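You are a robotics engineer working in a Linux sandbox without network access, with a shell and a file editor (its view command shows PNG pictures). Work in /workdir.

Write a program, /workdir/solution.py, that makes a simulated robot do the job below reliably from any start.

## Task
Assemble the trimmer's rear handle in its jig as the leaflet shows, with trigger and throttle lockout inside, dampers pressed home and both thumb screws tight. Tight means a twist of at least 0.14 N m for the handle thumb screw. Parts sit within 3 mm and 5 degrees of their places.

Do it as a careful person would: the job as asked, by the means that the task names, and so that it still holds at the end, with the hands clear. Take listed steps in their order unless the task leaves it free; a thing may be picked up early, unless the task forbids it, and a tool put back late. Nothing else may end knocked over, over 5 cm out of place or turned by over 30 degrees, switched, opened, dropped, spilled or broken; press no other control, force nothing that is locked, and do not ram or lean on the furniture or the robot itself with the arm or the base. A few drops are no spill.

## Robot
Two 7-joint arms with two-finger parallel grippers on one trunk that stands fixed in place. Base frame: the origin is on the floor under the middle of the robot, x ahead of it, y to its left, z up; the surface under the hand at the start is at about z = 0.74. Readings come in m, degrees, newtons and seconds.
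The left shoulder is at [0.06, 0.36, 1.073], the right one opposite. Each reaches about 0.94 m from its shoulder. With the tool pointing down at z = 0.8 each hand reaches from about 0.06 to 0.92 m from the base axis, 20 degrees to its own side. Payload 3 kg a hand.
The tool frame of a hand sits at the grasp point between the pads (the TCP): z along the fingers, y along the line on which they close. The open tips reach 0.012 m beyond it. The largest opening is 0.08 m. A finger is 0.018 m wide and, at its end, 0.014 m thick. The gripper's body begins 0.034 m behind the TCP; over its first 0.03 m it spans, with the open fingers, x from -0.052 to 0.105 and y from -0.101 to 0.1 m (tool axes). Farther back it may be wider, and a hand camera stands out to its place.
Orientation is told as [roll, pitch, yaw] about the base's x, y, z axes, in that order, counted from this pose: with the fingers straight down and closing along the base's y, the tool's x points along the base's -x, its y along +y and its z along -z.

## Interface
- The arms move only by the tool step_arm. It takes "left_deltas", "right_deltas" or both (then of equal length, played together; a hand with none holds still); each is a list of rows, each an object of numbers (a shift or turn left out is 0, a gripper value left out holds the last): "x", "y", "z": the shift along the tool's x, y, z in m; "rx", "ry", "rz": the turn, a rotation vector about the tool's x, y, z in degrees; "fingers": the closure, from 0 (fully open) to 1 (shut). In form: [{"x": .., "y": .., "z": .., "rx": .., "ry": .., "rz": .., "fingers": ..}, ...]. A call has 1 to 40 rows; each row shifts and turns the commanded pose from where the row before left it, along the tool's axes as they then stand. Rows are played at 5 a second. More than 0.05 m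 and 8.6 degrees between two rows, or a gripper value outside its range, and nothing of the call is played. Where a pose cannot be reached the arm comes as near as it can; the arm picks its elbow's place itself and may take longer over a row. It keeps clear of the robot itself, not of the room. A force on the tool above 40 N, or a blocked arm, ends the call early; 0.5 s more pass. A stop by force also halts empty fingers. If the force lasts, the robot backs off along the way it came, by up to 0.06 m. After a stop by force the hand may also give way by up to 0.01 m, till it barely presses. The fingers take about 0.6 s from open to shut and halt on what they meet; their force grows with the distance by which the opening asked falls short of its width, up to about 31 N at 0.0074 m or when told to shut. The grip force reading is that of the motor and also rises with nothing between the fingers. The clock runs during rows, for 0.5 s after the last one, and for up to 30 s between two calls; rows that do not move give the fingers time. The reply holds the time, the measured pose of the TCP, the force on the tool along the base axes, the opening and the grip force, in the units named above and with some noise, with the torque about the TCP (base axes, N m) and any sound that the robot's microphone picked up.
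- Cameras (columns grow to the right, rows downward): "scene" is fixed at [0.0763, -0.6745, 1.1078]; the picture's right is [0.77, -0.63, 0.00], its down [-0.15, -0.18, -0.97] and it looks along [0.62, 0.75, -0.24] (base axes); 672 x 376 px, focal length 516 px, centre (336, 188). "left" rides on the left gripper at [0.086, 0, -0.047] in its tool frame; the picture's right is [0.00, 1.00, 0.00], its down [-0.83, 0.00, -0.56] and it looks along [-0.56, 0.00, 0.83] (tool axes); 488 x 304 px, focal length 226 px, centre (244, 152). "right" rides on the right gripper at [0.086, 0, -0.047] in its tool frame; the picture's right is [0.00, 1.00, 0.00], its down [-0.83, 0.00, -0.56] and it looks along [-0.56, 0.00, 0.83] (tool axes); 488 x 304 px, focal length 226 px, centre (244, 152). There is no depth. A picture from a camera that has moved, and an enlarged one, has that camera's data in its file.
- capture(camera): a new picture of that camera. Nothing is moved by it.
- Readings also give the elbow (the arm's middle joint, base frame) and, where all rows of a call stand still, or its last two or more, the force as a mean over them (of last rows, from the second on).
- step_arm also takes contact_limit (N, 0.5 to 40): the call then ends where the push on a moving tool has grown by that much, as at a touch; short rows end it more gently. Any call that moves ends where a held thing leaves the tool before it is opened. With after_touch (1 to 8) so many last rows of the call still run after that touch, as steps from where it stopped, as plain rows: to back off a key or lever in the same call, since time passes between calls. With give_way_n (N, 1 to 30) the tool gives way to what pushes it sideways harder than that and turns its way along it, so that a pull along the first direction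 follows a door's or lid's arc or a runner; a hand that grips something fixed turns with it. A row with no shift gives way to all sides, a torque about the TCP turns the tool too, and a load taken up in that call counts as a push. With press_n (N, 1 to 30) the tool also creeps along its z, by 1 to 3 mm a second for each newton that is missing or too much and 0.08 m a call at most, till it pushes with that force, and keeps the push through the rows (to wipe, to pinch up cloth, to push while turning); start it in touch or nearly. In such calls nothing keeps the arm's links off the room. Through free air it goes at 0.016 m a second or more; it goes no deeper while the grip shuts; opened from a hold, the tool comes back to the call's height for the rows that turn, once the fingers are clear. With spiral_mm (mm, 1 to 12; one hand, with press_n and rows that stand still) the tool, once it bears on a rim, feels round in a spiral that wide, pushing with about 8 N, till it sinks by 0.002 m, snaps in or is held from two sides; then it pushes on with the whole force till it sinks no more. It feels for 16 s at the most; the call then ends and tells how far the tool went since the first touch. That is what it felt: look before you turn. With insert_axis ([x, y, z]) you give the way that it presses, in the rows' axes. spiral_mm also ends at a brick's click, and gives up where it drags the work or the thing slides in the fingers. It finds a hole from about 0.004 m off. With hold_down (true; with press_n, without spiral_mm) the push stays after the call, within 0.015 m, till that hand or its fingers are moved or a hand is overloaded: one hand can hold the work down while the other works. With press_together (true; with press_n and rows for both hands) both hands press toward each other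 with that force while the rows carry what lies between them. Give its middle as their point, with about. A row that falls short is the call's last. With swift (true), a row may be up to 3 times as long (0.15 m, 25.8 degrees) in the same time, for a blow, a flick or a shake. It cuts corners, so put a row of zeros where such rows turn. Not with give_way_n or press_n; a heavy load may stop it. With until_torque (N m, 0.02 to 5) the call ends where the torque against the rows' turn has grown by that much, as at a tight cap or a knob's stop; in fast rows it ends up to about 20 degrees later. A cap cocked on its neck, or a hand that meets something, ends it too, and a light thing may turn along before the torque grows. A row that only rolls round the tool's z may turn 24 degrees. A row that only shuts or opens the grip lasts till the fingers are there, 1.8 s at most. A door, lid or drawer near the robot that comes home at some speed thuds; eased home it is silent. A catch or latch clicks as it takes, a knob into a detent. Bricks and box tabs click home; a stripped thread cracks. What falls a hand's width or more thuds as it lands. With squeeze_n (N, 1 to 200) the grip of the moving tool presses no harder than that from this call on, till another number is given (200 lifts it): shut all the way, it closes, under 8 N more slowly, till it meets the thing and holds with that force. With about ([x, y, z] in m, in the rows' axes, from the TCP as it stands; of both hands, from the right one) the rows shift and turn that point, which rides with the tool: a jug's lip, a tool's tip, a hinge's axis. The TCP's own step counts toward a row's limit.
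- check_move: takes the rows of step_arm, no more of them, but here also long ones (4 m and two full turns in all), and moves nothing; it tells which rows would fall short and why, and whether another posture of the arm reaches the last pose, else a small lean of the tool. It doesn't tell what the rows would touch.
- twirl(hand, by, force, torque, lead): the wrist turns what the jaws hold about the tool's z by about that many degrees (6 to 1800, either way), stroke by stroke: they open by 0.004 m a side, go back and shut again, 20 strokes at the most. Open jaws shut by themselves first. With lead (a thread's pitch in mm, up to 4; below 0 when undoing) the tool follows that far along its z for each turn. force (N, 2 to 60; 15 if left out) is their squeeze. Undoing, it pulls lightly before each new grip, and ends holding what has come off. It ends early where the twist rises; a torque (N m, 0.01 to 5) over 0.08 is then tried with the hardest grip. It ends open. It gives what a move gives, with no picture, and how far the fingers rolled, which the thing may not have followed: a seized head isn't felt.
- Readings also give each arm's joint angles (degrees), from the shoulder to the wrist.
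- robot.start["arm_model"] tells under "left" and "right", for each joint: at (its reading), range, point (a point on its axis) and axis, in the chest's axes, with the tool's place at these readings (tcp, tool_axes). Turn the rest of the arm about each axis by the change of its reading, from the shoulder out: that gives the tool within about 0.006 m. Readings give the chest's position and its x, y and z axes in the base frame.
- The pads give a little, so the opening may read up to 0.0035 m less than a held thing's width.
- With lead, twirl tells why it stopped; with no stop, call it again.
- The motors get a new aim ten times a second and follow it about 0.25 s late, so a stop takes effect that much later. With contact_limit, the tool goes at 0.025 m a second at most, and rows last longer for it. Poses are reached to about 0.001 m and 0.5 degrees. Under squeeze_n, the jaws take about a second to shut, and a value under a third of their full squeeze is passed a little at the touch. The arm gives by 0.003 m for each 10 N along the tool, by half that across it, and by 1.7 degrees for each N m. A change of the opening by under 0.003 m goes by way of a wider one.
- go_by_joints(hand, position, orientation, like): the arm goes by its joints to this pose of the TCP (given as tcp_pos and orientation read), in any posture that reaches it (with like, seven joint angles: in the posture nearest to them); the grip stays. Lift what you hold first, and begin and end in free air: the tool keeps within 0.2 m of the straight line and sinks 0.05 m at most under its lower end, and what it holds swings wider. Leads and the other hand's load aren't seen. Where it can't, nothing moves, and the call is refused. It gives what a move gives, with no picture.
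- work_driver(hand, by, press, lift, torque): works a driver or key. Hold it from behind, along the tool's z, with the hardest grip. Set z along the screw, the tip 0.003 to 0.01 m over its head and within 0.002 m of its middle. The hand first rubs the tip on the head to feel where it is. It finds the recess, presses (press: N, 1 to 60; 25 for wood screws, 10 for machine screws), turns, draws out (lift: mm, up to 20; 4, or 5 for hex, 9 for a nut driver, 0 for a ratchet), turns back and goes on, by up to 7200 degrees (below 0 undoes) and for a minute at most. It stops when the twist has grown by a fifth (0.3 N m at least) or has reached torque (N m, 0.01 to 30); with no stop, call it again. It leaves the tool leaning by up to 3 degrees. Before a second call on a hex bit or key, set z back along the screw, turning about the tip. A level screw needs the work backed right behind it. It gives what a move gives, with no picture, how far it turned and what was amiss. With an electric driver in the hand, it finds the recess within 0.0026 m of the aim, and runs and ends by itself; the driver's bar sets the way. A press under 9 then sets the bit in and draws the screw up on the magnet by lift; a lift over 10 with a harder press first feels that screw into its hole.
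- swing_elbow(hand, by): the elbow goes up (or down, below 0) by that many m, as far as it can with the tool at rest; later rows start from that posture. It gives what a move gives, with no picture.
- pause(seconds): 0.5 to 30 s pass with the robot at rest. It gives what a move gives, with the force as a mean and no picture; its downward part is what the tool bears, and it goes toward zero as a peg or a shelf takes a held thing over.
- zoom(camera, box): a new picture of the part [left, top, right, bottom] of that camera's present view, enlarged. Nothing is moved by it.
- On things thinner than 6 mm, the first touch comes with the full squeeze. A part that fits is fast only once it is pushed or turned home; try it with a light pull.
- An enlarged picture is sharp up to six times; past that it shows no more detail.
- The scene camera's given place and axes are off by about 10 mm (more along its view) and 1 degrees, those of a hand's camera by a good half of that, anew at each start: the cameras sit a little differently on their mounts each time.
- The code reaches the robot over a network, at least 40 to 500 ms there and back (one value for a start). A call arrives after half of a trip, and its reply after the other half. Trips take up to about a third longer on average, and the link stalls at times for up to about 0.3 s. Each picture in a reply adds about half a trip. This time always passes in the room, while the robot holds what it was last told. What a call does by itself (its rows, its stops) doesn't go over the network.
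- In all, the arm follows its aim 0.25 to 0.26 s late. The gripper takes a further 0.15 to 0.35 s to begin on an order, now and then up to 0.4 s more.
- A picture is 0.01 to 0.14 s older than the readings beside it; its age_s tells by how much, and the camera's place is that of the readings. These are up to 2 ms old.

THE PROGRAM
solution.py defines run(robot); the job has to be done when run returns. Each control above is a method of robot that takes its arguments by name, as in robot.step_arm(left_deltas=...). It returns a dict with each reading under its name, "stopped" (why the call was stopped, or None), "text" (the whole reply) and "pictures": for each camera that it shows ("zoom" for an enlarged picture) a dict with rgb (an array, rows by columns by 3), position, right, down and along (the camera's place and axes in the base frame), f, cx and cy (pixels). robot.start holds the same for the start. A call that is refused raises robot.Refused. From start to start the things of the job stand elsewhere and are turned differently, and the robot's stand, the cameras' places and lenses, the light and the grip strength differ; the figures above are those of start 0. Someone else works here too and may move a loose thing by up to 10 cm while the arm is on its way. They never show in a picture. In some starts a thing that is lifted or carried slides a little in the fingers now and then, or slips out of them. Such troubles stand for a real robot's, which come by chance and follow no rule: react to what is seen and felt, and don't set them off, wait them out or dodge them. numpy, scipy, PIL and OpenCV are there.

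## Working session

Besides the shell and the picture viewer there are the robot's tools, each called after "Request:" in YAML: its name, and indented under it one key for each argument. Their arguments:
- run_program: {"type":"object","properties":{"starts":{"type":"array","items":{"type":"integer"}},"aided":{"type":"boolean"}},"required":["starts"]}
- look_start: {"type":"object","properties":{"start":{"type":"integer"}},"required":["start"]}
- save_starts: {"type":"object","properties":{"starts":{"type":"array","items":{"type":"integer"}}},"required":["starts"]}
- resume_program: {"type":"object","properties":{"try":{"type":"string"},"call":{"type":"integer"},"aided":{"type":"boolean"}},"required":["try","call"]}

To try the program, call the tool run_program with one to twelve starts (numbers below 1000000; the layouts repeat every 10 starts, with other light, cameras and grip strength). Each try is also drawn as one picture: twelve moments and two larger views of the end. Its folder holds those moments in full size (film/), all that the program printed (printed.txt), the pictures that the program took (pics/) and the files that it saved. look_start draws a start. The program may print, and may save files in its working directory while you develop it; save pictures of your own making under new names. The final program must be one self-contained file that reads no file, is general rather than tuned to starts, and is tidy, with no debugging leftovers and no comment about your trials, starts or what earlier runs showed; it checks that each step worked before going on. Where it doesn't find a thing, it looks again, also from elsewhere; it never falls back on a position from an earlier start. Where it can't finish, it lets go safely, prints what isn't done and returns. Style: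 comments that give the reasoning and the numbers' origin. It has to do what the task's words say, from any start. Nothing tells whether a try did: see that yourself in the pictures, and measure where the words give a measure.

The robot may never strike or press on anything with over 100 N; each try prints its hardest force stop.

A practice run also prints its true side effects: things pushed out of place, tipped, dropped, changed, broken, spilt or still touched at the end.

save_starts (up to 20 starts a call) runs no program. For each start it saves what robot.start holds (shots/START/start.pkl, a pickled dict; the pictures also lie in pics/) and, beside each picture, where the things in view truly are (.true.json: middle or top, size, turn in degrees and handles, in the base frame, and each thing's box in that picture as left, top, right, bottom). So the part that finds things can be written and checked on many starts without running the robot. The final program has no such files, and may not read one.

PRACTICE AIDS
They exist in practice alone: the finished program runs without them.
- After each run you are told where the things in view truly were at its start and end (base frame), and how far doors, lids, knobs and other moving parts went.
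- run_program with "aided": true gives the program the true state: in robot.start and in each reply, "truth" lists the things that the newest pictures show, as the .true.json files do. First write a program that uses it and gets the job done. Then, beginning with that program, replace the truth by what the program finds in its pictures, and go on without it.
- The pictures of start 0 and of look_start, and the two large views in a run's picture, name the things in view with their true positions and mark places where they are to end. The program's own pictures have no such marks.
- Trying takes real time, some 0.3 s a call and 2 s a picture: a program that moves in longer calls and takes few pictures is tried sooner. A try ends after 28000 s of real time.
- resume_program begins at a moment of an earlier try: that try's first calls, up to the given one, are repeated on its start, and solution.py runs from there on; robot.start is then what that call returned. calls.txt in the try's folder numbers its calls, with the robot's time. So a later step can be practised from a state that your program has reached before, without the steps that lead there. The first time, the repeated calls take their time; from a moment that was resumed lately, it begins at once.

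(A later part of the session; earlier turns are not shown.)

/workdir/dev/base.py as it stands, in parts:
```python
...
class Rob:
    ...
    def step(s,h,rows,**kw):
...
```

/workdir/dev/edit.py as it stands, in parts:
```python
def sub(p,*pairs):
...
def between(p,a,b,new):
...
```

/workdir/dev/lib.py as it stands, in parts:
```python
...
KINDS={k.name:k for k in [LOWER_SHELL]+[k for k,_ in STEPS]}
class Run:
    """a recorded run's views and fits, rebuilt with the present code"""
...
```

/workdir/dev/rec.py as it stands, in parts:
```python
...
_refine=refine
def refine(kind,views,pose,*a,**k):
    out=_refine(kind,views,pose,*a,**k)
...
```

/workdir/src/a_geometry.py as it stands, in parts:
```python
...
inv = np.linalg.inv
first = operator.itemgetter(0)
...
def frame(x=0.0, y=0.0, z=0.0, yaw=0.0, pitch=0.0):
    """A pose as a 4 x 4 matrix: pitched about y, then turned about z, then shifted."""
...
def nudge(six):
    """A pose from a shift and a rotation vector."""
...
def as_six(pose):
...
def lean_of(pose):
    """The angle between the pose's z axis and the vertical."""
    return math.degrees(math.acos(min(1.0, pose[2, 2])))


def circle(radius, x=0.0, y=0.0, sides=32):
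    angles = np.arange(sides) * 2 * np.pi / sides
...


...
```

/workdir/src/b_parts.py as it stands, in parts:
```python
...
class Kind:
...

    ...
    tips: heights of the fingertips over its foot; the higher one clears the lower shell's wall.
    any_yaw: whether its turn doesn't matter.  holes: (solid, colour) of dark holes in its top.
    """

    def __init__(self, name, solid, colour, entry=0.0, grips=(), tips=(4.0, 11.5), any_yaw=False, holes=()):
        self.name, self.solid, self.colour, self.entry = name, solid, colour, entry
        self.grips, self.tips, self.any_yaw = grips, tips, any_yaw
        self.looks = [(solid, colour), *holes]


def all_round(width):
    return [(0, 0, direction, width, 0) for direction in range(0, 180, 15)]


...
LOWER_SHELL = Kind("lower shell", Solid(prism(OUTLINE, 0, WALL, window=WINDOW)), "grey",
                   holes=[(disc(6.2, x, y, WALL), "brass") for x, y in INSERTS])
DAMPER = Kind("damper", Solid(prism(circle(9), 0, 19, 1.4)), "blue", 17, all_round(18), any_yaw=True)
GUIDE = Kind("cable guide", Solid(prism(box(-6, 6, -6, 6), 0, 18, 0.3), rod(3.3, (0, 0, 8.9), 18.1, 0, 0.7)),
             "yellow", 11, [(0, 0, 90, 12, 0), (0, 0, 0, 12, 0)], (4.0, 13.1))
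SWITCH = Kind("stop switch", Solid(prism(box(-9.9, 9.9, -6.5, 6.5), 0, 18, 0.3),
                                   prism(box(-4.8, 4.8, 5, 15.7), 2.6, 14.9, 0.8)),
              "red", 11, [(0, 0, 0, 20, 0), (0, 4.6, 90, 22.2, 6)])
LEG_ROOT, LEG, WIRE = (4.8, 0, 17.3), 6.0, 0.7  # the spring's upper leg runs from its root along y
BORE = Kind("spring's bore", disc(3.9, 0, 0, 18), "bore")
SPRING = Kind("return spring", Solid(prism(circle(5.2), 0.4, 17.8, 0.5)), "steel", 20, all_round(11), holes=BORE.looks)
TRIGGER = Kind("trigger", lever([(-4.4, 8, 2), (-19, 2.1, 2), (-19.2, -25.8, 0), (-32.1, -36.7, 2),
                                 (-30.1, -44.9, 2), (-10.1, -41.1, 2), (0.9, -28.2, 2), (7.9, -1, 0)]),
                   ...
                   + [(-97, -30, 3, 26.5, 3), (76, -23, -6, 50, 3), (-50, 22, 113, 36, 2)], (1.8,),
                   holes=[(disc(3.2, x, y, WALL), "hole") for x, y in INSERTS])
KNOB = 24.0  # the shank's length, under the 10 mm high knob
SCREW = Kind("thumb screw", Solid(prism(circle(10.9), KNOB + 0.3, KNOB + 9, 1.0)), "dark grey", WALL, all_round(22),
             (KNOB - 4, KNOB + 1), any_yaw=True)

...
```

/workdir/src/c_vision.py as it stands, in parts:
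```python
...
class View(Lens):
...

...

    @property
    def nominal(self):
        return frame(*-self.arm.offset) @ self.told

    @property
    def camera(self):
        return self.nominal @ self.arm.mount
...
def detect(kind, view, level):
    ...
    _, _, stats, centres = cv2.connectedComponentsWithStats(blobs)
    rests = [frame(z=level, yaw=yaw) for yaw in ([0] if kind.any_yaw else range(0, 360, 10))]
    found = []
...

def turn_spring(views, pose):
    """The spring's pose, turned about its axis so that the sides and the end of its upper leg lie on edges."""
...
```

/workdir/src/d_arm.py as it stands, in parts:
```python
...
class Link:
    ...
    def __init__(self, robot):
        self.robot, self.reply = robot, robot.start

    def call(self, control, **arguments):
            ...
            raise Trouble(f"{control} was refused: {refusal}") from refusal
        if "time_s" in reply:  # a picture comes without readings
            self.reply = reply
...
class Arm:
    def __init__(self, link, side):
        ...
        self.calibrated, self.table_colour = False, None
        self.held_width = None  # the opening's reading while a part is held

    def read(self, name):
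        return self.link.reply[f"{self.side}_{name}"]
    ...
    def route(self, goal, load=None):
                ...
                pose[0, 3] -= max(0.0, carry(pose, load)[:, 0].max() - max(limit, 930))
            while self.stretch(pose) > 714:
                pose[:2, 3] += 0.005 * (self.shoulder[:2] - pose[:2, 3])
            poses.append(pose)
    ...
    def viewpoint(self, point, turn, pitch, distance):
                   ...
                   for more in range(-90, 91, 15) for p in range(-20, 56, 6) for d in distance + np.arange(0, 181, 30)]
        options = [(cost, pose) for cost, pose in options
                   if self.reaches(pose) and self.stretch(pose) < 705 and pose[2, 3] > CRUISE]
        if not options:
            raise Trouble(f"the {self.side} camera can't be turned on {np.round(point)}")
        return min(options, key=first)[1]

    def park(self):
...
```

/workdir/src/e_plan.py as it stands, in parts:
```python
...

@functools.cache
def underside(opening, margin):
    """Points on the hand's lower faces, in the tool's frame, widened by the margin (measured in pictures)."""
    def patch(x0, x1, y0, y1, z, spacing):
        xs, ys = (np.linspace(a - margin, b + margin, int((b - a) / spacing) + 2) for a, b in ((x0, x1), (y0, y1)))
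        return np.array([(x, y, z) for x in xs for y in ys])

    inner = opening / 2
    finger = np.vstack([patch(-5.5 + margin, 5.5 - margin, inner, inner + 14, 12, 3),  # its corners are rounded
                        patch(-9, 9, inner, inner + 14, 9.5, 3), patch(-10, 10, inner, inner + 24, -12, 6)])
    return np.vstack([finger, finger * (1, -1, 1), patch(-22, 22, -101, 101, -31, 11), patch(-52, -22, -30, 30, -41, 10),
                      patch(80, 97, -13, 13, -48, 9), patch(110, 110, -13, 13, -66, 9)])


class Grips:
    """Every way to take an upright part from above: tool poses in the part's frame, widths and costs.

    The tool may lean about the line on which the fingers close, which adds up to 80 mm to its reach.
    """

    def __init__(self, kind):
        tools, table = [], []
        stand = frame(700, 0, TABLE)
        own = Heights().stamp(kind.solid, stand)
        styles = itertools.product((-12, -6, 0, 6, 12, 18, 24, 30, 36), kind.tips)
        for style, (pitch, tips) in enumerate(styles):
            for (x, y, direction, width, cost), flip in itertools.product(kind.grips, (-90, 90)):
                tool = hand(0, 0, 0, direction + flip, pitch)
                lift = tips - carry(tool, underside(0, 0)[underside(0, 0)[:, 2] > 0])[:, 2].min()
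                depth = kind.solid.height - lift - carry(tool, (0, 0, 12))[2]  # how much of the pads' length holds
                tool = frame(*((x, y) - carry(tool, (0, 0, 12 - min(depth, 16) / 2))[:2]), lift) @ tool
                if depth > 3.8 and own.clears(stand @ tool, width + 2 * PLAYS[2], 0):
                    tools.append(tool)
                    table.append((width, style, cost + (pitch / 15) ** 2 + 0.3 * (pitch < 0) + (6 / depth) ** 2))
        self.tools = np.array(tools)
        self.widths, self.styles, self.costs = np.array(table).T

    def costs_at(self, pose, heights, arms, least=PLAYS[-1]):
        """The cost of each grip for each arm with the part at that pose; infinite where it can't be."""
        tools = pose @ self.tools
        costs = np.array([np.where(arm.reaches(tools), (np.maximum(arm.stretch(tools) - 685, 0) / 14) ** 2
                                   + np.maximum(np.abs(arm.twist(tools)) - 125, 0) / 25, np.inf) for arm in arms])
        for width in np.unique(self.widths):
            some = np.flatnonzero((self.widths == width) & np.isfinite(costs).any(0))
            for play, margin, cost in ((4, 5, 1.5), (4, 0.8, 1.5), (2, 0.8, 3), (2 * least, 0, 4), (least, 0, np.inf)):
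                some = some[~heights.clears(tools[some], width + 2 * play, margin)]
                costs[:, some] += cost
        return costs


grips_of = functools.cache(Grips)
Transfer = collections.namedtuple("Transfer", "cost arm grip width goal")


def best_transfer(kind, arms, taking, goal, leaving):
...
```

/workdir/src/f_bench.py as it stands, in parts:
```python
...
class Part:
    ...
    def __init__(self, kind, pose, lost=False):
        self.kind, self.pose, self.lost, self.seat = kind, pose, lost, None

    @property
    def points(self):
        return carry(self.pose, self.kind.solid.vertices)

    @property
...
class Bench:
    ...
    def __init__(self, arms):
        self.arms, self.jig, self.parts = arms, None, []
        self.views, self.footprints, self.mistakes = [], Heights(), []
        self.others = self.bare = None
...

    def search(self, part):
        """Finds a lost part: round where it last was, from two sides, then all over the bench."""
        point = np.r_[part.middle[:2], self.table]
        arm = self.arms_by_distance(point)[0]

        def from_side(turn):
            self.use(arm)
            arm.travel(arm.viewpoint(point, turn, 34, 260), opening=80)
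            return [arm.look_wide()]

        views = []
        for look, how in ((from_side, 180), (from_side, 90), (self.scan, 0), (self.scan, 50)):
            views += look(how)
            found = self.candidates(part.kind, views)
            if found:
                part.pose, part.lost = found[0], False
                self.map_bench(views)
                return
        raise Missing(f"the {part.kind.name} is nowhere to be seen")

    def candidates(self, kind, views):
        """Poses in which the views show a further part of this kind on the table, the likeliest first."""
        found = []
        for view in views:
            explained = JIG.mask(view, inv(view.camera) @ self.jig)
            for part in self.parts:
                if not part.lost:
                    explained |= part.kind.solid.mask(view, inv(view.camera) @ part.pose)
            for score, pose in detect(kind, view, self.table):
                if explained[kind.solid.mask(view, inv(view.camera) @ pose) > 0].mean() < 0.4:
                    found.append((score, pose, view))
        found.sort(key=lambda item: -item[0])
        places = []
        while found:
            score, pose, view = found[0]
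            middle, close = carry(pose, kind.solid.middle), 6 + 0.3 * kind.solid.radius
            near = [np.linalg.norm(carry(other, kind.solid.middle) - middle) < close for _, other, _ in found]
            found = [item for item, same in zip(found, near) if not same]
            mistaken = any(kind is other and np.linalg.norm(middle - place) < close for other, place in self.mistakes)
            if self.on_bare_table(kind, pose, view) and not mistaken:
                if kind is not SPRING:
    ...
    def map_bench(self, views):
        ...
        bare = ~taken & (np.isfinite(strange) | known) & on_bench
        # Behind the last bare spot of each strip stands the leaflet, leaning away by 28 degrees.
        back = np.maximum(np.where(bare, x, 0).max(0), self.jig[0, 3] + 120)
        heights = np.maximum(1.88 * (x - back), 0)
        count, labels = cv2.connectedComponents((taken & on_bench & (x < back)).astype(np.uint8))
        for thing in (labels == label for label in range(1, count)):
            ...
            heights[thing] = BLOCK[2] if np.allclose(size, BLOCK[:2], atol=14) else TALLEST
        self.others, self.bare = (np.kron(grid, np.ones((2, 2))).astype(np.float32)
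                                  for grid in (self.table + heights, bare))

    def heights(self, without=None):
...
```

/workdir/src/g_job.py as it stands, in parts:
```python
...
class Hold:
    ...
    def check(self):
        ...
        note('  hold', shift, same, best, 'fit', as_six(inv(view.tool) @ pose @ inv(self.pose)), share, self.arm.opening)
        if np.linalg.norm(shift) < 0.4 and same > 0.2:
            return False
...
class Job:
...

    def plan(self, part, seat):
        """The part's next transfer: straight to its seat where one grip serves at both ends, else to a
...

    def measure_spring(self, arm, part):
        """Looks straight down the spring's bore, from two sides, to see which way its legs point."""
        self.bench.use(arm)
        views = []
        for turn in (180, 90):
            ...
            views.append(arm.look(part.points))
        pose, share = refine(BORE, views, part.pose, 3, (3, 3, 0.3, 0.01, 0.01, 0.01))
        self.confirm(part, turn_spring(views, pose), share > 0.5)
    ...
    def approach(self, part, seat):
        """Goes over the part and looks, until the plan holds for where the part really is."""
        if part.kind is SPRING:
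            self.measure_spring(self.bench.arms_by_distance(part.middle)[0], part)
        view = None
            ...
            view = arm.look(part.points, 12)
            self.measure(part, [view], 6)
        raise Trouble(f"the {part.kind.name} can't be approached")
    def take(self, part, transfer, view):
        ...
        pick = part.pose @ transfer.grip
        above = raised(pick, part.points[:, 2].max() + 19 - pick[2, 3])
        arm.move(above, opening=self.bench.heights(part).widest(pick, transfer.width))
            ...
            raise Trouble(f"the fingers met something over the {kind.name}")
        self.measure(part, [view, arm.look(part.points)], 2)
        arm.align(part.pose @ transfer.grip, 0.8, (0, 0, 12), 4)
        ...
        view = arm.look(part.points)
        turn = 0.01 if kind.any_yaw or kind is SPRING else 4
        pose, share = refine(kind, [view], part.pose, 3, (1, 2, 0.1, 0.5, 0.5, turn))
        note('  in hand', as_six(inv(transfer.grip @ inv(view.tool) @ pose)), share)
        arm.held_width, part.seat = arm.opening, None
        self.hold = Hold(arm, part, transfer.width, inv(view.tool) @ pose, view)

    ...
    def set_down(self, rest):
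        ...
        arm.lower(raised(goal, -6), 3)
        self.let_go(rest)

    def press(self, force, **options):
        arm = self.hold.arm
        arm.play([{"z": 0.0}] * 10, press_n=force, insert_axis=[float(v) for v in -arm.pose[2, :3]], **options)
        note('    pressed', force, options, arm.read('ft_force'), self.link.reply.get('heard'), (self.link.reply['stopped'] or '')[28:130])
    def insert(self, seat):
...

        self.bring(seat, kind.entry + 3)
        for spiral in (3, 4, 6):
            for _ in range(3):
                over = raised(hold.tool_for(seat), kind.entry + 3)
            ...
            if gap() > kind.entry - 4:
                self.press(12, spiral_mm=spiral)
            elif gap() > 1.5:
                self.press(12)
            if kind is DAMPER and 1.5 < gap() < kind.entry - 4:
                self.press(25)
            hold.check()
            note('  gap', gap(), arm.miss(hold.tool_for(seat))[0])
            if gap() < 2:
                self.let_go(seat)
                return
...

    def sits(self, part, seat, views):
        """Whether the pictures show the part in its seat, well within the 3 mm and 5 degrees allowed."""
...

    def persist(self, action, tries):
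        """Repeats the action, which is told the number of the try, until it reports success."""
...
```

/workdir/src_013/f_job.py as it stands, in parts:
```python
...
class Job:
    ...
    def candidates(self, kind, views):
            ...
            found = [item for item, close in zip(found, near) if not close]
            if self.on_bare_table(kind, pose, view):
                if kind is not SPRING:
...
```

```bash
cd /workdir/dev; python3 - <<'E'
from edit import *
sub('b_parts.py','prism(circle(10.9), KNOB + 0.3, KNOB + 9, 1.0)','prism(circle(10.75), KNOB + 0.1, KNOB + 9.9, 0.3)',
'''    any_yaw: whether its turn doesn't matter.  holes: (solid, colour) of dark holes in its top.
''','''    marks: further (solid, colour) that it is known by.  traits: "round" if its outline is the same
    at any yaw, "any yaw" if its yaw doesn't matter, "reversible" if it looks the same upside down.
''',
'tips=(4.0, 11.5), any_yaw=False, holes=()):','tips=(4.0, 11.5), marks=(), traits=()):',
'''        self.grips, self.tips, self.any_yaw = grips, tips, any_yaw
        self.looks = [(solid, colour), *holes]
''','''        self.grips, self.tips, self.looks = grips, tips, [(solid, colour), *marks]
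        self.round, self.any_yaw, self.reversible = (trait in traits for trait in ("round", "any yaw", "reversible"))
''',
'holes=[(disc(6.2','marks=[(disc(6.2','all_round(18), any_yaw=True)','all_round(18),\n              traits=("round", "any yaw", "reversible"))',
'(4.0, 13.1))','(4.0, 13.1), traits=("reversible",))','22.2, 6)])','22.2, 6)], traits=("reversible",))',
'all_round(11), holes=BORE.looks)','all_round(11),\n              marks=BORE.looks, traits=("round", "reversible"))','holes=[(disc(3.2','marks=[(disc(3.2',
'(KNOB - 4, KNOB + 1), any_yaw=True)','(KNOB - 4, KNOB + 1), traits=("round", "any yaw"))')
sub('a_geometry.py','''def circle(''','''def about(pose, point, turn):
    """The pose, turned about one of its own points by a turn given in the base's axes."""
    centre = frame(*carry(pose, point))
    return centre @ turn @ inv(centre) @ pose


def eased(pose, point, by):
    """The pose, turned about one of its points by up to that angle toward upright."""
    axis = np.cross(pose[:3, 2], (0, 0, 1))
    return about(pose, point, nudge(np.r_[0, 0, 0, axis * min(by, lean_of(pose)) / max(np.linalg.norm(axis), 1e-9)]))


def circle(''','math.acos(min(1.0, pose[2, 2]))','math.acos(np.clip(pose[2, 2], -1, 1))')
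sub('c_vision.py','''def turn_spring(''','''@functools.cache
def attitudes(kind):
    """Poses with the part's middle at the origin, some 18 degrees apart, for every way that it can lie."""
    return [frame(yaw=heading, pitch=lean) @ frame(yaw=spin) @ frame(*-kind.solid.middle)
            for lean in range(0, 91 if kind.reversible else 181, 18)
            for heading in np.linspace(0, 360, max(1, round(20 * math.sin(math.radians(lean)))), False)
            for spin in range(0, 1 if kind.round else 360, 18)]


def recognise(kind, views, guess, heights):
    """The pose that best explains close views from several sides, however the part lies near the guess,
    and how well it does."""
    likenesses = [view.likeness(kind.colour, view.scale(guess[:3, 3])) for view in views]

    def scores(poses):
        point = carry(poses[0], kind.solid.middle)
        return np.mean([[score for score, _ in match(kind, view, likeness, view.project(point), 0, poses)]
                        for view, likeness in zip(views, likenesses)], 0)

    starts = [guess]
    if kind is not UPPER_SHELL:  # too wide to topple
        poses = [frame(*carry(guess, kind.solid.middle)) @ attitude for attitude in attitudes(kind)]
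        starts += [poses[k] for k in np.argsort(-scores(poses))[:8]]
    reach = 3 + 0.1 * kind.solid.radius
    fits = [refine(kind, views, pose, reach, (5, 5, 5, 15, 15, 15), heights=heights) for pose in starts]
    fits = [((share + scores([pose])[0]) / 2, pose) for pose, share in fits
            if carry(pose, np.vstack([kind.solid.vertices, (0, 0, 0)]))[:, 2].min() > heights.grid.min() - 3]
    note('  recognise', kind.name, [(round(float(s), 2), round(lean_of(p))) for s, p in fits])
    return max(fits, key=first, default=(0.0, guess))


def turn_spring(''','[0] if kind.any_yaw else','[0] if kind.round else')
sub('d_arm.py','''        self.held_width = None  # the opening's reading while a part is held
''','''        self.held_width = None  # the opening's reading while a part is held
        self.room = Heights(leaflet_from(915))  # until the bench is mapped: the nearest that the leaflet may stand
''',
'''            while self.stretch(pose) > 714:
''','''            while self.stretch(pose) > 714 or pose[0, 3] > 700 and not self.room.clears(pose, 80, 10):
''',
'''        options = [(cost, pose) for cost, pose in options
                   if self.reaches(pose) and self.stretch(pose) < 705 and pose[2, 3] > CRUISE]
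        if not options:
            raise Trouble(f"the {self.side} camera can't be turned on {np.round(point)}")
        return min(options, key=first)[1]
''','''        for _, pose in sorted(options, key=first):
            if self.reaches(pose) and self.stretch(pose) < 705 and pose[2, 3] > CRUISE and self.room.clears(pose, 80, 15):
                return pose
        raise Trouble(f"the {self.side} camera can't be turned on {np.round(point)}")
''')
sub('e_plan.py','''@functools.cache
def underside''','''def leaflet_from(foot):
    """The heights of a leaflet whose foot is at that x (one, or one for each y); it leans away by 28 degrees."""
    x = Heights.CORNER[0] + np.arange(Heights.SHAPE[0], dtype=np.float32)[:, None]
    return TABLE + np.maximum(1.88 * (x - foot * np.ones(Heights.SHAPE[1], np.float32)), 0)


@functools.cache
def underside''')
between('e_plan.py','class Grips:',None,'''class Grips:
    """Ways to take a part: tool poses in the part's frame, with widths, styles and costs. Grips of one
    style differ only in the side from which they come."""

    def __init__(self, entries):
        self.entries = entries
        self.tools, self.widths, self.styles, self.costs = map(np.array, zip(*entries))

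    def costs_at(self, pose, heights, arms, least=PLAYS[-1]):
        """The cost of each grip for each arm with the part at that pose; infinite where it can't be."""
        tools = pose @ self.tools
        lean, roll = np.degrees(np.arccos(-tools[:, 2, 2].clip(-1, 1))), np.degrees(np.arcsin(tools[:, 2, 1].clip(-1, 1)))
        costs = np.array([np.where(arm.reaches(tools) & (lean < 62) & (np.abs(roll) < 16),
                                   (np.maximum(arm.stretch(tools) - 685, 0) / 14) ** 2 + (lean / 21) ** 2 + (roll / 8) ** 2
                                   + np.maximum(np.abs(arm.twist(tools)) - 125, 0) / 25, np.inf) for arm in arms])
        for width in np.unique(self.widths):
            some = np.flatnonzero((self.widths == width) & np.isfinite(costs).any(0))
            for play, margin, cost in ((4, 5, 1.5), (4, 0.8, 1.5), (2, 0.8, 3), (2 * least, 0, 4), (least, 0, np.inf)):
                some = some[~heights.clears(tools[some], width + 2 * play, margin)]
                costs[:, some] += cost
        return costs


@functools.cache
def upright_grips(kind):
    """Grips from above. The tool may lean about the line on which the fingers close, which adds up to
    80 mm to its reach."""
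    entries, stand = [], frame(700, 0, TABLE)
    own = Heights().stamp(kind.solid, stand)
    for style, (pitch, tips) in enumerate(itertools.product(range(-12, 37, 6), kind.tips)):
        for (x, y, direction, width, cost), flip in itertools.product(kind.grips, (-90, 90)):
            tool = hand(0, 0, 0, direction + flip, pitch)
            lift = tips - carry(tool, underside(0, 0)[underside(0, 0)[:, 2] > 0])[:, 2].min()
            depth = kind.solid.height - lift - carry(tool, (0, 0, 12))[2]  # how much of the pads' length holds
            tool = frame(*((x, y) - carry(tool, (0, 0, 12 - min(depth, 16) / 2))[:2]), lift) @ tool
            if depth > 3.8 and own.clears(stand @ tool, width + 2 * PLAYS[2], 0):
                entries.append((tool, width, style, cost + 0.3 * (pitch < 0) + (6 / depth) ** 2))
    return Grips(entries)


@functools.cache
def toppled_grips(kind):
    """The same pinches with the tool at any angle about their line, for a part that lies or leans."""
    levels = np.arange(kind.solid.middle[2], kind.solid.height - 2.9, 3)
    ways = itertools.product(kind.grips, (-90, 90), range(-132, 133, 6), levels, (2, 5.5, 8.5))
    return Grips([(hand(x, y, z, direction + flip, pitch) @ frame(z=-depth), width, style,
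                   cost + (depth / 6) ** 2 + (z - levels[0]) / 4)
                  for style, ((x, y, direction, width, cost), flip, pitch, z, depth) in enumerate(ways)])


Transfer = collections.namedtuple("Transfer", "cost arm grip width goal")


def best_transfer(grips, arms, taking, goal, leaving, any_yaw=False):
    """The cheapest arm and grip, given their costs where the part is taken and where it is left."""
    last = np.tile(np.arange(len(grips.costs)), (len(arms), 1))
    if any_yaw:  # the part may be left by any grip of the same style
        for style in np.unique(grips.styles):
            same = np.flatnonzero(grips.styles == style)
            last[:, same] = same[leaving[:, same].argmin(1)][:, None]
    total = taking + np.take_along_axis(leaving, last, 1) + grips.costs
    a, g = np.unravel_index(total.argmin(), total.shape)
    return Transfer(total[a, g], arms[a], grips.tools[g], grips.widths[g],
                    goal @ grips.tools[last[a, g]] @ inv(grips.tools[g]))
''')
sub('f_bench.py','''        return carry(self.pose, self.kind.solid.vertices)
''','''        return carry(self.pose, np.vstack([self.kind.solid.vertices, (0, 0, 0)]))
''','''    @property
    def middle(self):''','''    @property
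    def upright(self):
        return lean_of(self.pose) < 6

    @property
    def middle(self):''',
'''        # Behind the last bare spot of each strip stands the leaflet, leaning away by 28 degrees.
        back = np.maximum(np.where(bare, x, 0).max(0), self.jig[0, 3] + 120)
        heights = np.maximum(1.88 * (x - back), 0)
''','''        # Behind the last bare spot of each strip stands the leaflet.
        back = np.maximum(np.where(bare, x, 0).max(0), self.jig[0, 3] + 120)
        heights = np.zeros(x.shape)
''','''        self.others, self.bare = (np.kron(grid, np.ones((2, 2))).astype(np.float32)
                                  for grid in (self.table + heights, bare))
''','''        heights, self.bare = (np.kron(grid, np.ones((2, 2))).astype(np.float32) for grid in (self.table + heights, bare))
        self.others = np.maximum(heights, leaflet_from(back.repeat(2)), dtype=np.float32)
        for arm in self.arms:
            arm.room = Heights(self.others)
''',
'''mistaken = any(kind is other and np.linalg.norm(middle - place) < close for other, place in self.mistakes)
            if self.on_bare_table(kind, pose, view) and not mistaken:''','''if self.on_bare_table(kind, pose, view):''',
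'self.views, self.footprints, self.mistakes = [], Heights(), []','self.views, self.footprints = [], Heights()')
between('f_bench.py','    def search(','    def candidates(','''    def search(self, part):
        """Finds a lost part: round where it last was, then all over the bench."""
        kind, last = part.kind, part.pose
        point = np.r_[part.middle[:2], self.table]
        arm = self.arms_by_distance(point)[0]

        def nearby():
            self.use(arm)
            for turn, pitch in ((180, 34), (70, 10)):
                arm.travel(arm.viewpoint(point, turn, pitch, 240), opening=80)
                yield arm.look_wide()

        tried = []
        for look in (nearby, self.scan, lambda: self.scan(50)):
            views = list(look())
            level = eased(last, kind.solid.middle, 180)
            fallen = raised(level, self.heights().at(carry(level, kind.solid.vertices)).max() - level[2, 3])
            for guess in self.candidates(kind, views)[:2] + self.strays(kind, views) + [fallen]:
                middle = carry(guess, kind.solid.middle)
                if all(np.linalg.norm(middle - other) > 6 for other in tried):
                    tried.append(middle)
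                    if self.locate(part, guess):
                        self.map_bench(views)
                        return
        raise Missing(f"the {kind.name} is nowhere to be seen")

    def strays(self, kind, views):
        """Poses at the places where the views agree on a patch of the part's colour, a little over the
        bare table or the jig, that no known part explains."""
        heights = self.heights()
        spots = np.mgrid[480:1000:2.5, -700:600:2.5].transpose(1, 2, 0)
        spots = np.dstack([spots, heights.at(spots)])[Heights(self.bare).at(spots) > 0]
        spots = spots[:, None] + np.array([5, 9, 13, 18, 24, 30])[:, None] * (0, 0, 1)
        seen = []
        for view in views:
            scale = view.scale(view.on_level(view.centre, self.table))
            likeness = view.likeness(kind.colour, scale)
            for part in self.parts:
                if not part.lost:
                    likeness[part.kind.solid.mask(view, inv(view.camera) @ part.pose) > 0] = 0
            likeness = np.where(view.fingers(), np.nan, cv2.GaussianBlur(np.nan_to_num(likeness), (0, 0), 4 * scale))
            seen.append(np.vstack([sample(likeness, view.project(some), np.nan) for some in np.array_split(spots, 4)]))
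        seen = np.array(seen)
        scores = (np.nansum(seen, 0) / np.maximum(np.isfinite(seen).sum(0), 2) + np.nan_to_num(np.fmin.reduce(seen))) / 2
        poses = []
        while scores.max() > 0.25 and len(poses) < 3:
            spot = spots[np.unravel_index(scores.argmax(), scores.shape)]
            note('  stray', spot, scores.max())
            scores[np.linalg.norm(spots[:, 0, :2] - spot[:2], axis=1) < kind.solid.radius + 12] = 0
            poses.append(frame(*spot - kind.solid.middle))
        return poses if kind is not UPPER_SHELL else []

    def look_round(self, arm, point, radius, sides=((180, 34), (140, 0), (30, 0))):
        """Close views of a place: straight down, and aslant from two sides."""
        self.use(arm)
        corners, views = point + radius * np.vstack([np.eye(3), -np.eye(3)]), []
        for turn, pitch in sides:
            arm.travel(arm.viewpoint(point, turn, pitch, 160 + radius / 2), opening=80)
            views.append(arm.look(corners))
        return views

    def locate(self, part, guess):
        """Looks closely whether the part is near the guess, and how it lies."""
        kind, point = part.kind, carry(guess, part.kind.solid.middle)
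        views = self.look_round(self.arms_by_distance(point)[0], point, kind.solid.radius + 8)
        score, pose = recognise(kind, views, guess, self.heights(part))
        note('  located', kind.name, score, carry(pose, kind.solid.middle), 'lean', lean_of(pose), 'yaw', yaw_of(pose))
        if score < 0.45:
            return False
        if kind.reversible and pose[2, 2] < 0:
            pose = pose @ flip(kind)
        if kind.round:  # its spin can't be seen; choose the one that leaves its y axis level
            level = frame(yaw=math.degrees(math.atan2(pose[1, 2], pose[0, 2])), pitch=lean_of(pose))
            pose = about(pose, kind.solid.middle, level @ inv(frame(*-pose[:3, 3]) @ pose))
        part.pose, part.lost = pose, False
        if part.upright:
            part.pose = eased(pose, kind.solid.middle, 180)
            if abs(part.pose[2, 3] - self.table) < 3:
                part.pose[2, 3] = self.table
        return True

''')
sub('b_parts.py','''def all_round(''','''def flip(kind):
    """The half turn, in its own frame, that leaves a reversible part looking the same."""
    about_y = kind.solid.middle[1] > 1  # the switch's button points along y, the guide's rod along x
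    return frame(z=kind.solid.height) @ nudge((0, 0, 0, 180 * (not about_y), 180 * about_y, 0))


def all_round(''')

between('g_job.py','    def plan(','    def measure_spring(','''    def taking(self, part, pose, grips, heights):
        """The grips' costs at the part. A grip that has failed counts as bad, and of equal ones that which
        a hand is already over comes first."""
        costs, tools = grips.costs_at(pose, heights, self.arms), pose @ grips.tools
        for row, arm in zip(costs, self.arms):
            row += np.abs(arm.twist(tools) - arm.twist(arm.pose)) / 400
            row += 0.6 * (np.linalg.norm(tools[:, :3] - raised(arm.pose, -HOVER)[:3], axis=(1, 2)) > 20)
        for failed in part.failed:
            costs += 6 * (np.linalg.norm((tools - failed)[:, :3] * (20, 20, 20, 1), axis=(1, 2)) < 10)
        return costs

    def plan(self, part, seat):
        """The part's next transfer, and whether it ends at the seat."""
        heights = self.bench.heights(part)
        # At the seat the fingers stay over the lower shell's wall.
        walled = Heights(heights.grid).stamp(LOWER_SHELL.solid, self.bench.jig)
        transfer, direct = (self.plan_upright if part.upright else self.plan_righting)(part, seat, heights, walled)
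        if not np.isfinite(transfer.cost):
            raise Trouble(f"there is no way to take the {part.kind.name}")
        best = transfer; note('plan', part.kind.name, best.arm.side, 'direct' if direct else f'via {best.goal[:2, 3].round()}', 'cost', best.cost,
             'pitch', pitch_of(part.pose @ best.grip), pitch_of(best.goal @ best.grip), 'yaw', yaw_of(best.grip), 'grip', best.grip[:3, 3], 'stretch', best.arm.stretch(part.pose @ best.grip),
             best.arm.stretch(best.goal @ best.grip))
        return transfer, direct

    def plan_upright(self, part, seat, heights, walled):
        """Straight to the seat where one grip serves at both ends, else to a free spot from which one does."""
        kind, arms, grips = part.kind, self.arms, upright_grips(part.kind)
        taking, seating = self.taking(part, part.pose, grips, heights), grips.costs_at(seat, walled, arms, 0.5)
        best, direct = best_transfer(grips, arms, taking, seat, seating, kind.any_yaw), True
        detour = 5.0 if kind is not SCREW else 15.0  # a screw stands badly on its tip
        if best.cost > detour + 3:
            for rest in self.bench.rests(part, heights)[::12 if kind.any_yaw else 1]:
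                there = grips.costs_at(rest, heights, arms)
                away = best_transfer(grips, arms, taking, rest, there, kind.any_yaw)
                cost = detour + away.cost + best_transfer(grips, arms, there, seat, seating, kind.any_yaw).cost
                if cost < best.cost - 0.2:
                    best, direct = away._replace(cost=cost), False
        return best, direct

    def plan_righting(self, part, seat, heights, walled):
        """A part that lies or leans is taken with the tool tipped one way, and left on the table with it
        tipped the other way. The hand's body allows 78 degrees of that; the last 18 the part falls by
        itself, since even the spring only topples from 30 on. A screw goes straight to its hole."""
        kind, direct = part.kind, part.kind is SCREW
        goals = [seat @ frame(yaw=yaw) for yaw in range(0, 360, 15)] if direct else self.bench.rests(part, heights)
        best = Transfer(np.inf, *[None] * 4)
        for turned in [np.eye(4)] + [flip(kind)] * (kind.reversible and lean_of(part.pose) > 70):
            pose = eased(part.pose @ turned, kind.solid.middle, 0 if direct else 18)
            grips = toppled_grips(kind)
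            taking = self.taking(part, pose, grips, heights)
            some = np.flatnonzero(np.isfinite(taking).any(0))
            if not len(some):
                continue
            grips, ease = Grips([grips.entries[k] for k in some]), inv(pose) @ part.pose
            for goal in goals:
                transfer = best_transfer(grips, self.arms, taking[:, some], goal, grips.costs_at(goal, walled, self.arms))
                if transfer.cost < best.cost - 0.2:
                    best = transfer._replace(grip=inv(ease) @ transfer.grip, goal=goal @ ease)
        return best, direct

    # -------- taking a part

    @staticmethod
    def confirm(part, pose, fits):
        if not fits:
            part.lost = True
            raise Trouble(f"the {part.kind.name} isn't where it was")
        part.pose = pose

    def measure(self, part, views, reach, least):
        """Fits the part's place and yaw to close views."""
        turn = 0.01 if part.kind.round and part.upright else 10
        pose, share = refine(part.kind, views, part.pose, reach, (5, 5, 0.2, 0.01, 0.01, turn),
                             heights=self.bench.heights(part))
        note('  measured', part.kind.name, len(views), as_six(pose), 'change', pose[:3, 3] - part.pose[:3, 3], share)
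        self.confirm(part, pose, share > least)

''')
between('g_job.py','        self.bench.use(arm)\n        views = []','        pose, share = refine(BORE','''        views = self.bench.look_round(arm, carry(part.pose, (0, 0, 18)), 8, ((180, 34), (90, 34)))
''')
sub('g_job.py','if part.kind is SPRING:\n            self.measure_spring(self','if part.kind is SPRING and part.upright:\n            self.measure_spring(self',
'self.measure(part, [view], 6)','self.measure(part, [view], 6, 0.35)','self.measure(part, [view, arm.look(part.points)], 2)','self.measure(part, [view, arm.look(part.points)], 2, 0.1)',
'''        above = raised(pick, part.points''','''        part.failed.append(pick)
        above = raised(pick, part.points''',
'turn = 0.01 if kind.any_yaw or kind is SPRING else 4','turn = 0.01 if kind.round and part.upright else 4',
'(1, 2, 0.1, 0.5, 0.5, turn))','(1, 2, 0.1, 0.5, 0.5, turn), heights=self.bench.heights(part))',
'''        arm.held_width, part.seat = arm.opening, None
''','''        arm.held_width, part.seat, part.failed = arm.opening, None, []
''',
'if np.linalg.norm(shift) < 0.4 and same > 0.2:','if same > 0.2 and (np.linalg.norm(shift) < 0.4 or best - same < 0.08):',
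'''            if kind is DAMPER and 1.5 < gap() < kind.entry - 4:
                self.press(25)
''','','''            if gap() < 2:
''','''            if gap() < (2 if kind is not DAMPER else 4):
''',
'''        self.let_go(rest)
''','''        part = self.hold.part
        self.let_go(rest)
        part.lost = not part.upright  # it has yet to be seen how it fell
''',
'''    def press(self, force, **options):
        arm = self.hold.arm
''','''    def press(self, arm, force, **options):
''','self.press(12, spiral_mm=spiral)','self.press(arm, 12, spiral_mm=spiral)','self.press(12)','self.press(arm, 12)',
'''        self.bring(seat, kind.entry + 3)
''','''        self.bring(seat, kind.entry + 3)
        self.link.heard = ""
''')
sub('f_bench.py','''        self.kind, self.pose, self.lost, self.seat = kind, pose, lost, None
''','''        self.kind, self.pose, self.lost = kind, pose, lost
        self.seat = None  # in the jig's frame, once it is there
        self.failed = []  # tool poses at which it couldn't be gripped
''')
sub('d_arm.py','self.robot, self.reply = robot, robot.start','self.robot, self.reply, self.heard = robot, robot.start, ""','''        if "time_s" in reply:''','''        self.heard += str(reply.get("heard") or "")
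        if "time_s" in reply:''')
between('g_job.py','    def sits(','    def persist(','''    def sits(self, arm, part, seat, views):
        """Whether the part is seen in its seat, well within the 3 mm and 5 degrees allowed. A view
        straight down is added to the given ones, which are aslant and tell its height."""
        kind, seat = part.kind, self.bench.jig @ seat
        if kind is SPRING:
            self.measure_spring(arm, part)
        else:
            views = views + self.bench.look_round(arm, part.middle, kind.solid.radius, [(180, 34)])
            pose, share = refine(kind, views, part.pose, 4, (3, 3, 3, 2, 2, 0.01 if kind.round else 6),
                                 heights=self.bench.heights(part))
            note('  share', share)
            self.confirm(part, pose, share > 0.35)
        shift = part.middle - carry(seat, kind.solid.middle)
        angle = lean_of(part.pose) if kind.any_yaw else np.linalg.norm(as_six(inv(seat) @ part.pose)[3:])
        note('  sits', kind.name, shift, angle, as_six(inv(seat) @ part.pose)[3:], 'time', self.link.reply['time_s'])
        return np.linalg.norm(shift) < 2.5 and angle < 4

    def grip_in_place(self, part):
        """The arm and the upright tool pose for the highest grip on a part in the jig."""
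        grips = upright_grips(part.kind)
        costs = grips.costs_at(part.pose, self.bench.heights(part), self.arms, 0.5)
        costs[:, (np.abs(grips.tools[:, 2, 0]) > 0.01) | (grips.tools[:, 2, 3] < part.kind.tips[-1] + 11)] = np.inf
        a, g = np.unravel_index(costs.argmin(), costs.shape)
        self.bench.use(self.arms[a])
        return self.arms[a], part.pose @ grips.tools[g]

    def feel_top(self, part, force=None):
        """Sets the shut fingertips on the part, and perhaps presses; returns how much lower than thought it is."""
        arm, touch = self.grip_in_place(part)
        touch[2, 3] = part.points[:, 2].max() + 12
        arm.travel(raised(touch, 12), opening=0)
        arm.lower(raised(touch, -10), 2)
        if force:
            self.press(arm, force)
        sunk = arm.miss(touch)[0][2] - 0.3 * arm.read("ft_force")[2] * bool(force)
        note('  top sunk', sunk)
        arm.move(raised(touch, 30))
        return sunk

    def tighten(self, screw):
        """Turns the screw in until the twist has risen. 0.2 N m leaves room over the 0.14 asked for the
        wrist's noise. The thread takes six turns of 1 mm, so the knob must then be felt that much lower."""
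        arm, pick = self.grip_in_place(screw)
        arm.travel(raised(pick, 20), opening=32)
        arm.align(raised(pick, 20), 0.5)
        arm.lower(pick, 4)
        for _ in range(6):
            reply = self.link.call("twirl", hand=arm.side, by=1800, force=15, torque=0.2, lead=1.0)
            note('  twirl', arm.miss(pick)[0], reply['stopped'], reply.get('fingers rolled'), reply.get('heard'), arm.opening)
            if reply["stopped"]:
                break
        self.release(arm, 32)
        return "torque asked" in (reply["stopped"] or "") and self.feel_top(screw) > 3.5

    # -------- the steps

    def finish(self, arm, part, seat, views):
        """For a part at its seat: what is left of its step, and whether the step has worked."""
        part.seat = seat
        if part.kind is SCREW:
            return self.tighten(part)
        if part.kind is not UPPER_SHELL:
            self.bench.look_at_jig(arm)
        if not self.sits(arm, part, seat, views):
            return False
        if part.kind is DAMPER and "snap" not in self.link.heard:
            part.pose = self.bench.jig @ seat
            return self.feel_top(part, 25) > -1 or "snap" in self.link.heard
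        return True

    def attempt(self, part, seat):
        """One transfer of the part; returns whether that has finished its step."""
        bench, kind, place = self.bench, part.kind, self.bench.jig @ seat

        def at_seat():
            return np.linalg.norm(part.pose[:2, 3] - place[:2, 3]) < 4 and part.upright

        if part.lost and kind is SCREW and at_seat():
            # Its knob is as grey as the shell, so feel whether it has dropped into its hole.
            part.pose = place
            part.lost = not -2 < self.feel_top(part) < 8
            if not part.lost:
                return self.finish(None, part, seat, [])
        if part.lost:
            bench.search(part)
            if at_seat() and part.pose[2, 3] < place[2, 3] + 3:
                arm = bench.arms_by_distance(part.middle)[0]
                return self.finish(arm, part, seat, bench.look_round(arm, part.middle, kind.solid.radius, [(140, 0)]))
        transfer, direct, view = self.approach(part, place)
        self.take(part, transfer, view)
        if not direct:
            self.set_down(transfer.goal)
            return False
        self.insert(transfer.goal)
        return self.finish(transfer.arm, part, seat, [transfer.arm.look(part.points)])

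    def recover(self):
        """After trouble: puts down what is still held, and lifts the hands clear."""
        hold = self.hold
        if hold:
            arm, part = hold.arm, hold.part
            part.pose = arm.pose @ hold.pose
            if arm.held_width:
                heights, rise = self.bench.heights(part), self.bench.table - part.points[:, 2].min()
                for spot in self.bench.rests(part, heights)[::12]:
                    rest = frame(*(carry(spot, part.kind.solid.middle) - part.middle)[:2], rise) @ part.pose
                    if arm.stretch(hold.tool_for(rest)) < 705 and heights.clears(raised(hold.tool_for(rest), 3), 50, 5):
                        return self.set_down(rest)
                raise Trouble(f"there is no room to put the {part.kind.name} down")
            self.hold, part.lost = None, True
        for arm in self.arms:
            if arm.pose[2, 3] < CRUISE - 5:
                if arm.read("grasp_force") > 5:
                    arm.set_opening(arm.opening + 7)
                arm.move(raised(arm.pose, CRUISE - arm.pose[2, 3]), step=15)

''')
E
cat > drop.py <<'E'


# ---- development only: lets parts fall on purpose, to practise the recovery
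import random as _rnd
_bring=Job.bring; _DROPS={}
def bring(self,goal,height):
    hold=self.hold; kind=hold.part.kind; arm=hold.arm
    rng=_rnd.Random(int(1e4*self.link.robot.start['left_tcp_pos'][0])+len(_DROPS))
    if id(hold.part) not in _DROPS and kind.name in _KINDS:
        _DROPS[id(hold.part)]=1
        mode=rng.choice(_MODES)
        arm.move(raised(arm.pose,24),step=6)
        load=carry(hold.pose,kind.solid.vertices)
        if mode=='lie':
            rest=self.bench.rests(hold.part,self.bench.heights(hold.part))[0]
            p=pitch_of(arm.pose)
            arm.travel(hand(*rest[:2,3],TABLE+(48 if kind is not SCREW else 55),yaw_of(arm.pose),p+55 if p<15 else p-50),load)
            rows=[{'fingers':0.4}]
        elif mode=='way':
            rows=arm.rows(arm.route(raised(hold.tool_for(goal),height+15),load),22.5)
            k=rng.randrange(2,len(rows)); arm.play(rows[:max(0,k-39)]); rows=rows[max(0,k-39):k+1]; rows[-2]['fingers']=0.2
        else:
            arm.travel(frame(rng.uniform(-8,8),rng.uniform(-8,8),height+rng.uniform(0,15))@hold.tool_for(goal),load); rows=[{'fingers':0.4}]
        arm.play(rows); note('DROPPED',kind.name,mode); arm.play([{'fingers':1.0},{'z':0.}])
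    _bring(self,goal,height)
Job.bring=bring
E
cat > mk_drop.sh <<'E'
#!/bin/sh
# mk_drop.sh "kinds" "modes"
/workdir/dev/build.sh rec drop; echo "_KINDS='$1'.split(','); _MODES='$2'.split(',')" >> /workdir/solution.py
E
chmod +x mk_drop.sh; sed -i 's/^def refine(kind,views,pose,\*a,\*\*k):/_recog=recognise\ndef recognise(kind,views,guess,heights):\n    n=len(_FITS); out=_recog(kind,views,guess,heights); del _FITS[n:]\n    _FITS.append((kind.name,[v.id for v in views],guess,(),{"parts":[(p.kind.name,p.pose,p.lost) for p in _JOB[0].bench.parts]},out[::-1],"recognise")); return out\n&/' rec.py
./mk_drop.sh "damper,cable guide,stop switch,return spring,thumb screw" lie; cd ..; python3 - <<'E'
import sys; sys.path.insert(0,'dev')
from lib import *
r=Run('014_start3'); j=r.job; b=j.bench
b.parts=[Part(KINDS[n],p) for n,p,_ in r.meta['parts']]
vs=[r.view(i) for i,v in enumerate(r.meta['views']) if v[2]=='scan'][:6]
t=time.time(); b.map_bench(vs); print(time.time()-t)
for kind,seat in STEPS[4:]:
    part=[p for p in b.parts if p.kind is kind][0]; t=time.time(); j.plan(part,b.jig@seat); print(round(time.time()-t,1))
for kind,seat in STEPS[1:5]+STEPS[-1:]:
    part=Part(kind,frame(700,-420,740+(9 if kind is not SCREW else 10.3),30,90 if kind is not SCREW else 74)@frame(*-kind.solid.middle)); t=time.time()
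    try: j.plan(part,b.jig@seat)
    except Trouble as e: print(e)
    print(round(time.time()-t,1))
part=[p for p in b.parts if p.kind is TRIGGER][0]; part.lost=True; t=time.time(); b.strays(TRIGGER,vs); print(part.middle,time.time()-t)
E
```

```text
1764 solution.py
0.6929826736450195
plan return spring right direct cost 9.109668772723188 pitch 24.000000000000004 23.998944026975533 yaw -165.00000000000003 grip [-3.91640877 -1.04939857 24.69959703] stretch 702.7293749795073 690.7065444807153
2.9
plan trigger right direct cost 4.528252029439749 pitch 2.156746325700861e-05 -8.677766066878575e-05 yaw -90.0 grip [ -6.5 -15.   23.5] stretch 537.9091098734992 668.8375202507053
0.1
plan throttle lockout left via [601.  34.] cost 7.034851825823116 pitch 7.278100850690847e-05 0.0 yaw 56.5 grip [ 6.2  9.8 16. ] stretch 517.0622714986325 565.9372331379692
0.7
plan upper shell right direct cost 4.244209176472447 pitch -12.000157180475462 -12.001069971715284 yaw 180.0 grip [ 26.34555397 -50.          14.68128551] stretch 699.7065311621672 591.6177368129999
0.1
plan thumb screw right direct cost 0.804705779405192 pitch 3.679818977926069e-05 -0.0010699717152846389 yaw 150.0 grip [ 0.  0. 32.] stretch 636.9895190640021 619.1349097085698
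0.2
plan thumb screw right direct cost 0.804705779405192 pitch 3.679818977926069e-05 -0.0010699717152846389 yaw 150.0 grip [ 0.  0. 32.] stretch 636.9895190640021 654.4857790584192
0.1
plan damper right via [ 599. -247.] cost 11.81406191969087 pitch 36.0 -36.0 yaw -9.62035167289211e-16 grip [-8.73074642  0.         20.20251374] stretch 687.1270790570519 459.90201925739825
1.4
plan cable guide right via [ 596. -243.] cost 11.452977248959307 pitch 42.0 -29.999999999999996 yaw -9.62035167289211e-16 grip [-4.71823945 -0.         13.66383507] stretch 701.6603785734533 460.0591152646101
1.6
plan stop switch right via [ 595. -250.] cost 19.31406191969087 pitch 36.0 -36.0 yaw -9.62035167289211e-16 grip [-8.73074642  4.6        19.70251374] stretch 687.1270790570521 460.0527639309066
1.2
plan return spring right via [ 589. -258.] cost 12.154603085939117 pitch 42.0 -29.999999999999996 yaw -9.62035167289211e-16 grip [-6.31673102 -0.         14.78761015] stretch 703.259098411042 448.5007565061962
1.3
plan thumb screw right direct cost 11.248055823529416 pitch 32.0 -41.99902998848288 yaw -6.895896944308822e-16 grip [-3.68021833 -0.         33.08729654] stretch 667.3911153901574 660.1827783108695
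0.2
  stray [ 615.         -105.          753.18847656] 0.9995625913143158
  stray [735.         -57.5        771.19042969] 0.5742572546005249
  stray [ 612.5        -320.          753.18847656] 0.5624430477619171
[624.11309018 -97.47559854 749.68868784] 0.7161104679107666
```

Request:
run_program:
  starts: [0]
  aided: true

```text
start 0: the program ran to its end; ended at 9 s after 6 calls; force stops 0; side effects: none; picture: runs/015_start0/film.png
truly, at the start (base frame, m): upper handle shell middle [0.823, 0.277, 0.747], turned 61.0 degrees; throttle trigger middle [0.604, 0.191, 0.749], turned 40.0 degrees; throttle lockout lever middle [0.582, 0.339, 0.749], turned 49.0 degrees; return spring middle [0.758, -0.198, 0.749], turned 31.0 degrees; stop switch middle [0.83, -0.155, 0.749], turned -46.0 degrees; throttle cable guide middle [0.629, -0.225, 0.749], turned -140.0 degrees; vibration damper middle [0.671, -0.248, 0.749], turned 23.0 degrees; vibration damper middle [0.722, -0.23, 0.749], turned 90.0 degrees; handle thumb screw middle [0.899, -0.304, 0.757], turned -135.0 degrees; handle thumb screw middle [0.893, -0.139, 0.757], turned 56.0 degrees; line eyelet middle [0.665, -0.41, 0.75], turned -90.0 degrees; screw block middle [0.85, -0.25, 0.753], turned -90.0 degrees; line eyelet middle [0.665, -0.485, 0.75], turned -84.0 degrees; line head housing middle [0.795, -0.48, 0.761], turned -80.0 degrees; lower handle shell middle [0.769, 0.001, 0.763], turned -90.0 degrees; feed spring middle [0.67, -0.59, 0.747], turned -90.0 degrees
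truly, at the end (base frame, m): upper handle shell middle [0.823, 0.277, 0.747], turned 61.0 degrees; throttle trigger middle [0.604, 0.191, 0.749], turned 40.0 degrees; throttle lockout lever middle [0.582, 0.339, 0.749], turned 49.0 degrees; return spring middle [0.758, -0.198, 0.749], turned 31.0 degrees; stop switch middle [0.83, -0.155, 0.749], turned -46.0 degrees; throttle cable guide middle [0.629, -0.225, 0.749], turned -140.0 degrees; vibration damper middle [0.671, -0.248, 0.749], turned 23.0 degrees; vibration damper middle [0.722, -0.23, 0.749], turned 90.0 degrees; handle thumb screw middle [0.899, -0.304, 0.757], turned -135.0 degrees; handle thumb screw middle [0.893, -0.139, 0.757], turned 56.0 degrees; line eyelet middle [0.665, -0.485, 0.75], turned -84.0 degrees; line eyelet middle [0.665, -0.41, 0.75], turned -90.0 degrees; feed spring middle [0.67, -0.59, 0.747], turned -90.0 degrees; lower handle shell middle [0.769, 0.001, 0.763], turned -90.0 degrees; line head housing middle [0.795, -0.48, 0.761], turned -80.0 degrees
ValueError('Number of samples, -1, must be non-negative.')
calls 6 cpu 0.2
```

```bash
cd /workdir/dev; sed -i 's|int((b - a) / spacing) + 2|int(abs(b - a) / spacing) + 2|' ../src/e_plan.py; ./mk_drop.sh "damper,cable guide,stop switch,return spring,thumb screw" lie
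```

```text
1764 solution.py
```

Request:
run_program:
  starts: [0]
  aided: true

```text
start 0: the program ran to its end; ended at 109 s after 73 calls; force stops 0; side effects: rh damper1 is still touched; picture: runs/016_start0/film.png
truly, at the start (base frame, m): upper handle shell middle [0.823, 0.277, 0.747], turned 61.0 degrees; throttle trigger middle [0.604, 0.191, 0.749], turned 40.0 degrees; throttle lockout lever middle [0.582, 0.339, 0.749], turned 49.0 degrees; return spring middle [0.758, -0.198, 0.749], turned 31.0 degrees; stop switch middle [0.83, -0.155, 0.749], turned -46.0 degrees; throttle cable guide middle [0.629, -0.225, 0.749], turned -140.0 degrees; vibration damper middle [0.671, -0.248, 0.749], turned 23.0 degrees; vibration damper middle [0.722, -0.23, 0.749], turned 90.0 degrees; handle thumb screw middle [0.899, -0.304, 0.757], turned -135.0 degrees; handle thumb screw middle [0.893, -0.139, 0.757], turned 56.0 degrees; line eyelet middle [0.665, -0.41, 0.75], turned -90.0 degrees; screw block middle [0.85, -0.25, 0.753], turned -90.0 degrees; line eyelet middle [0.665, -0.485, 0.75], turned -84.0 degrees; line head housing middle [0.795, -0.48, 0.761], turned -80.0 degrees; lower handle shell middle [0.769, 0.001, 0.763], turned -90.0 degrees; feed spring middle [0.67, -0.59, 0.747], turned -90.0 degrees
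truly, at the end (base frame, m): upper handle shell middle [0.823, 0.277, 0.747], turned 61.0 degrees; throttle trigger middle [0.604, 0.191, 0.749], turned 40.0 degrees; throttle lockout lever middle [0.582, 0.339, 0.749], turned 49.0 degrees; return spring middle [0.758, -0.198, 0.749], turned 31.0 degrees; stop switch middle [0.83, -0.155, 0.749], turned -46.0 degrees; throttle cable guide middle [0.629, -0.225, 0.749], turned -140.0 degrees; vibration damper middle [0.671, -0.248, 0.749], turned 23.0 degrees; vibration damper middle [0.583, -0.099, 0.808], turned 102.0 degrees; handle thumb screw middle [0.899, -0.304, 0.757], turned -135.0 degrees; handle thumb screw middle [0.893, -0.139, 0.757], turned 56.0 degrees; lower handle shell middle [0.769, 0.001, 0.763], turned -90.0 degrees; screw block middle [0.85, -0.25, 0.753], turned -90.0 degrees; line eyelet middle [0.665, -0.41, 0.75], turned -90.0 degrees; line head housing middle [0.795, -0.48, 0.761], turned -80.0 degrees; leaflet middle [1.048, -0.037, 0.873], turned -90.0 degrees
Trying again: the right arm fell 28 mm and 1 degrees short.
Trying again: there is no room to put the damper down.
Trying again: there is no room to put the damper down.
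Trying again: there is no room to put the damper down.
Trying again: there is no room to put the damper down.
Trying again: there is no room to put the damper down.
Trying again: there is no room to put the damper down.
Trying again: there is no room to put the damper down.
Stopped: 8 tries have failed. Not done: damper, damper, cable guide, stop switch, return spring, trigger, throttle lockout, upper shell, thumb screw, thumb screw.
Trouble('there is no room to put the damper down')
calls 73 cpu 18.9
```

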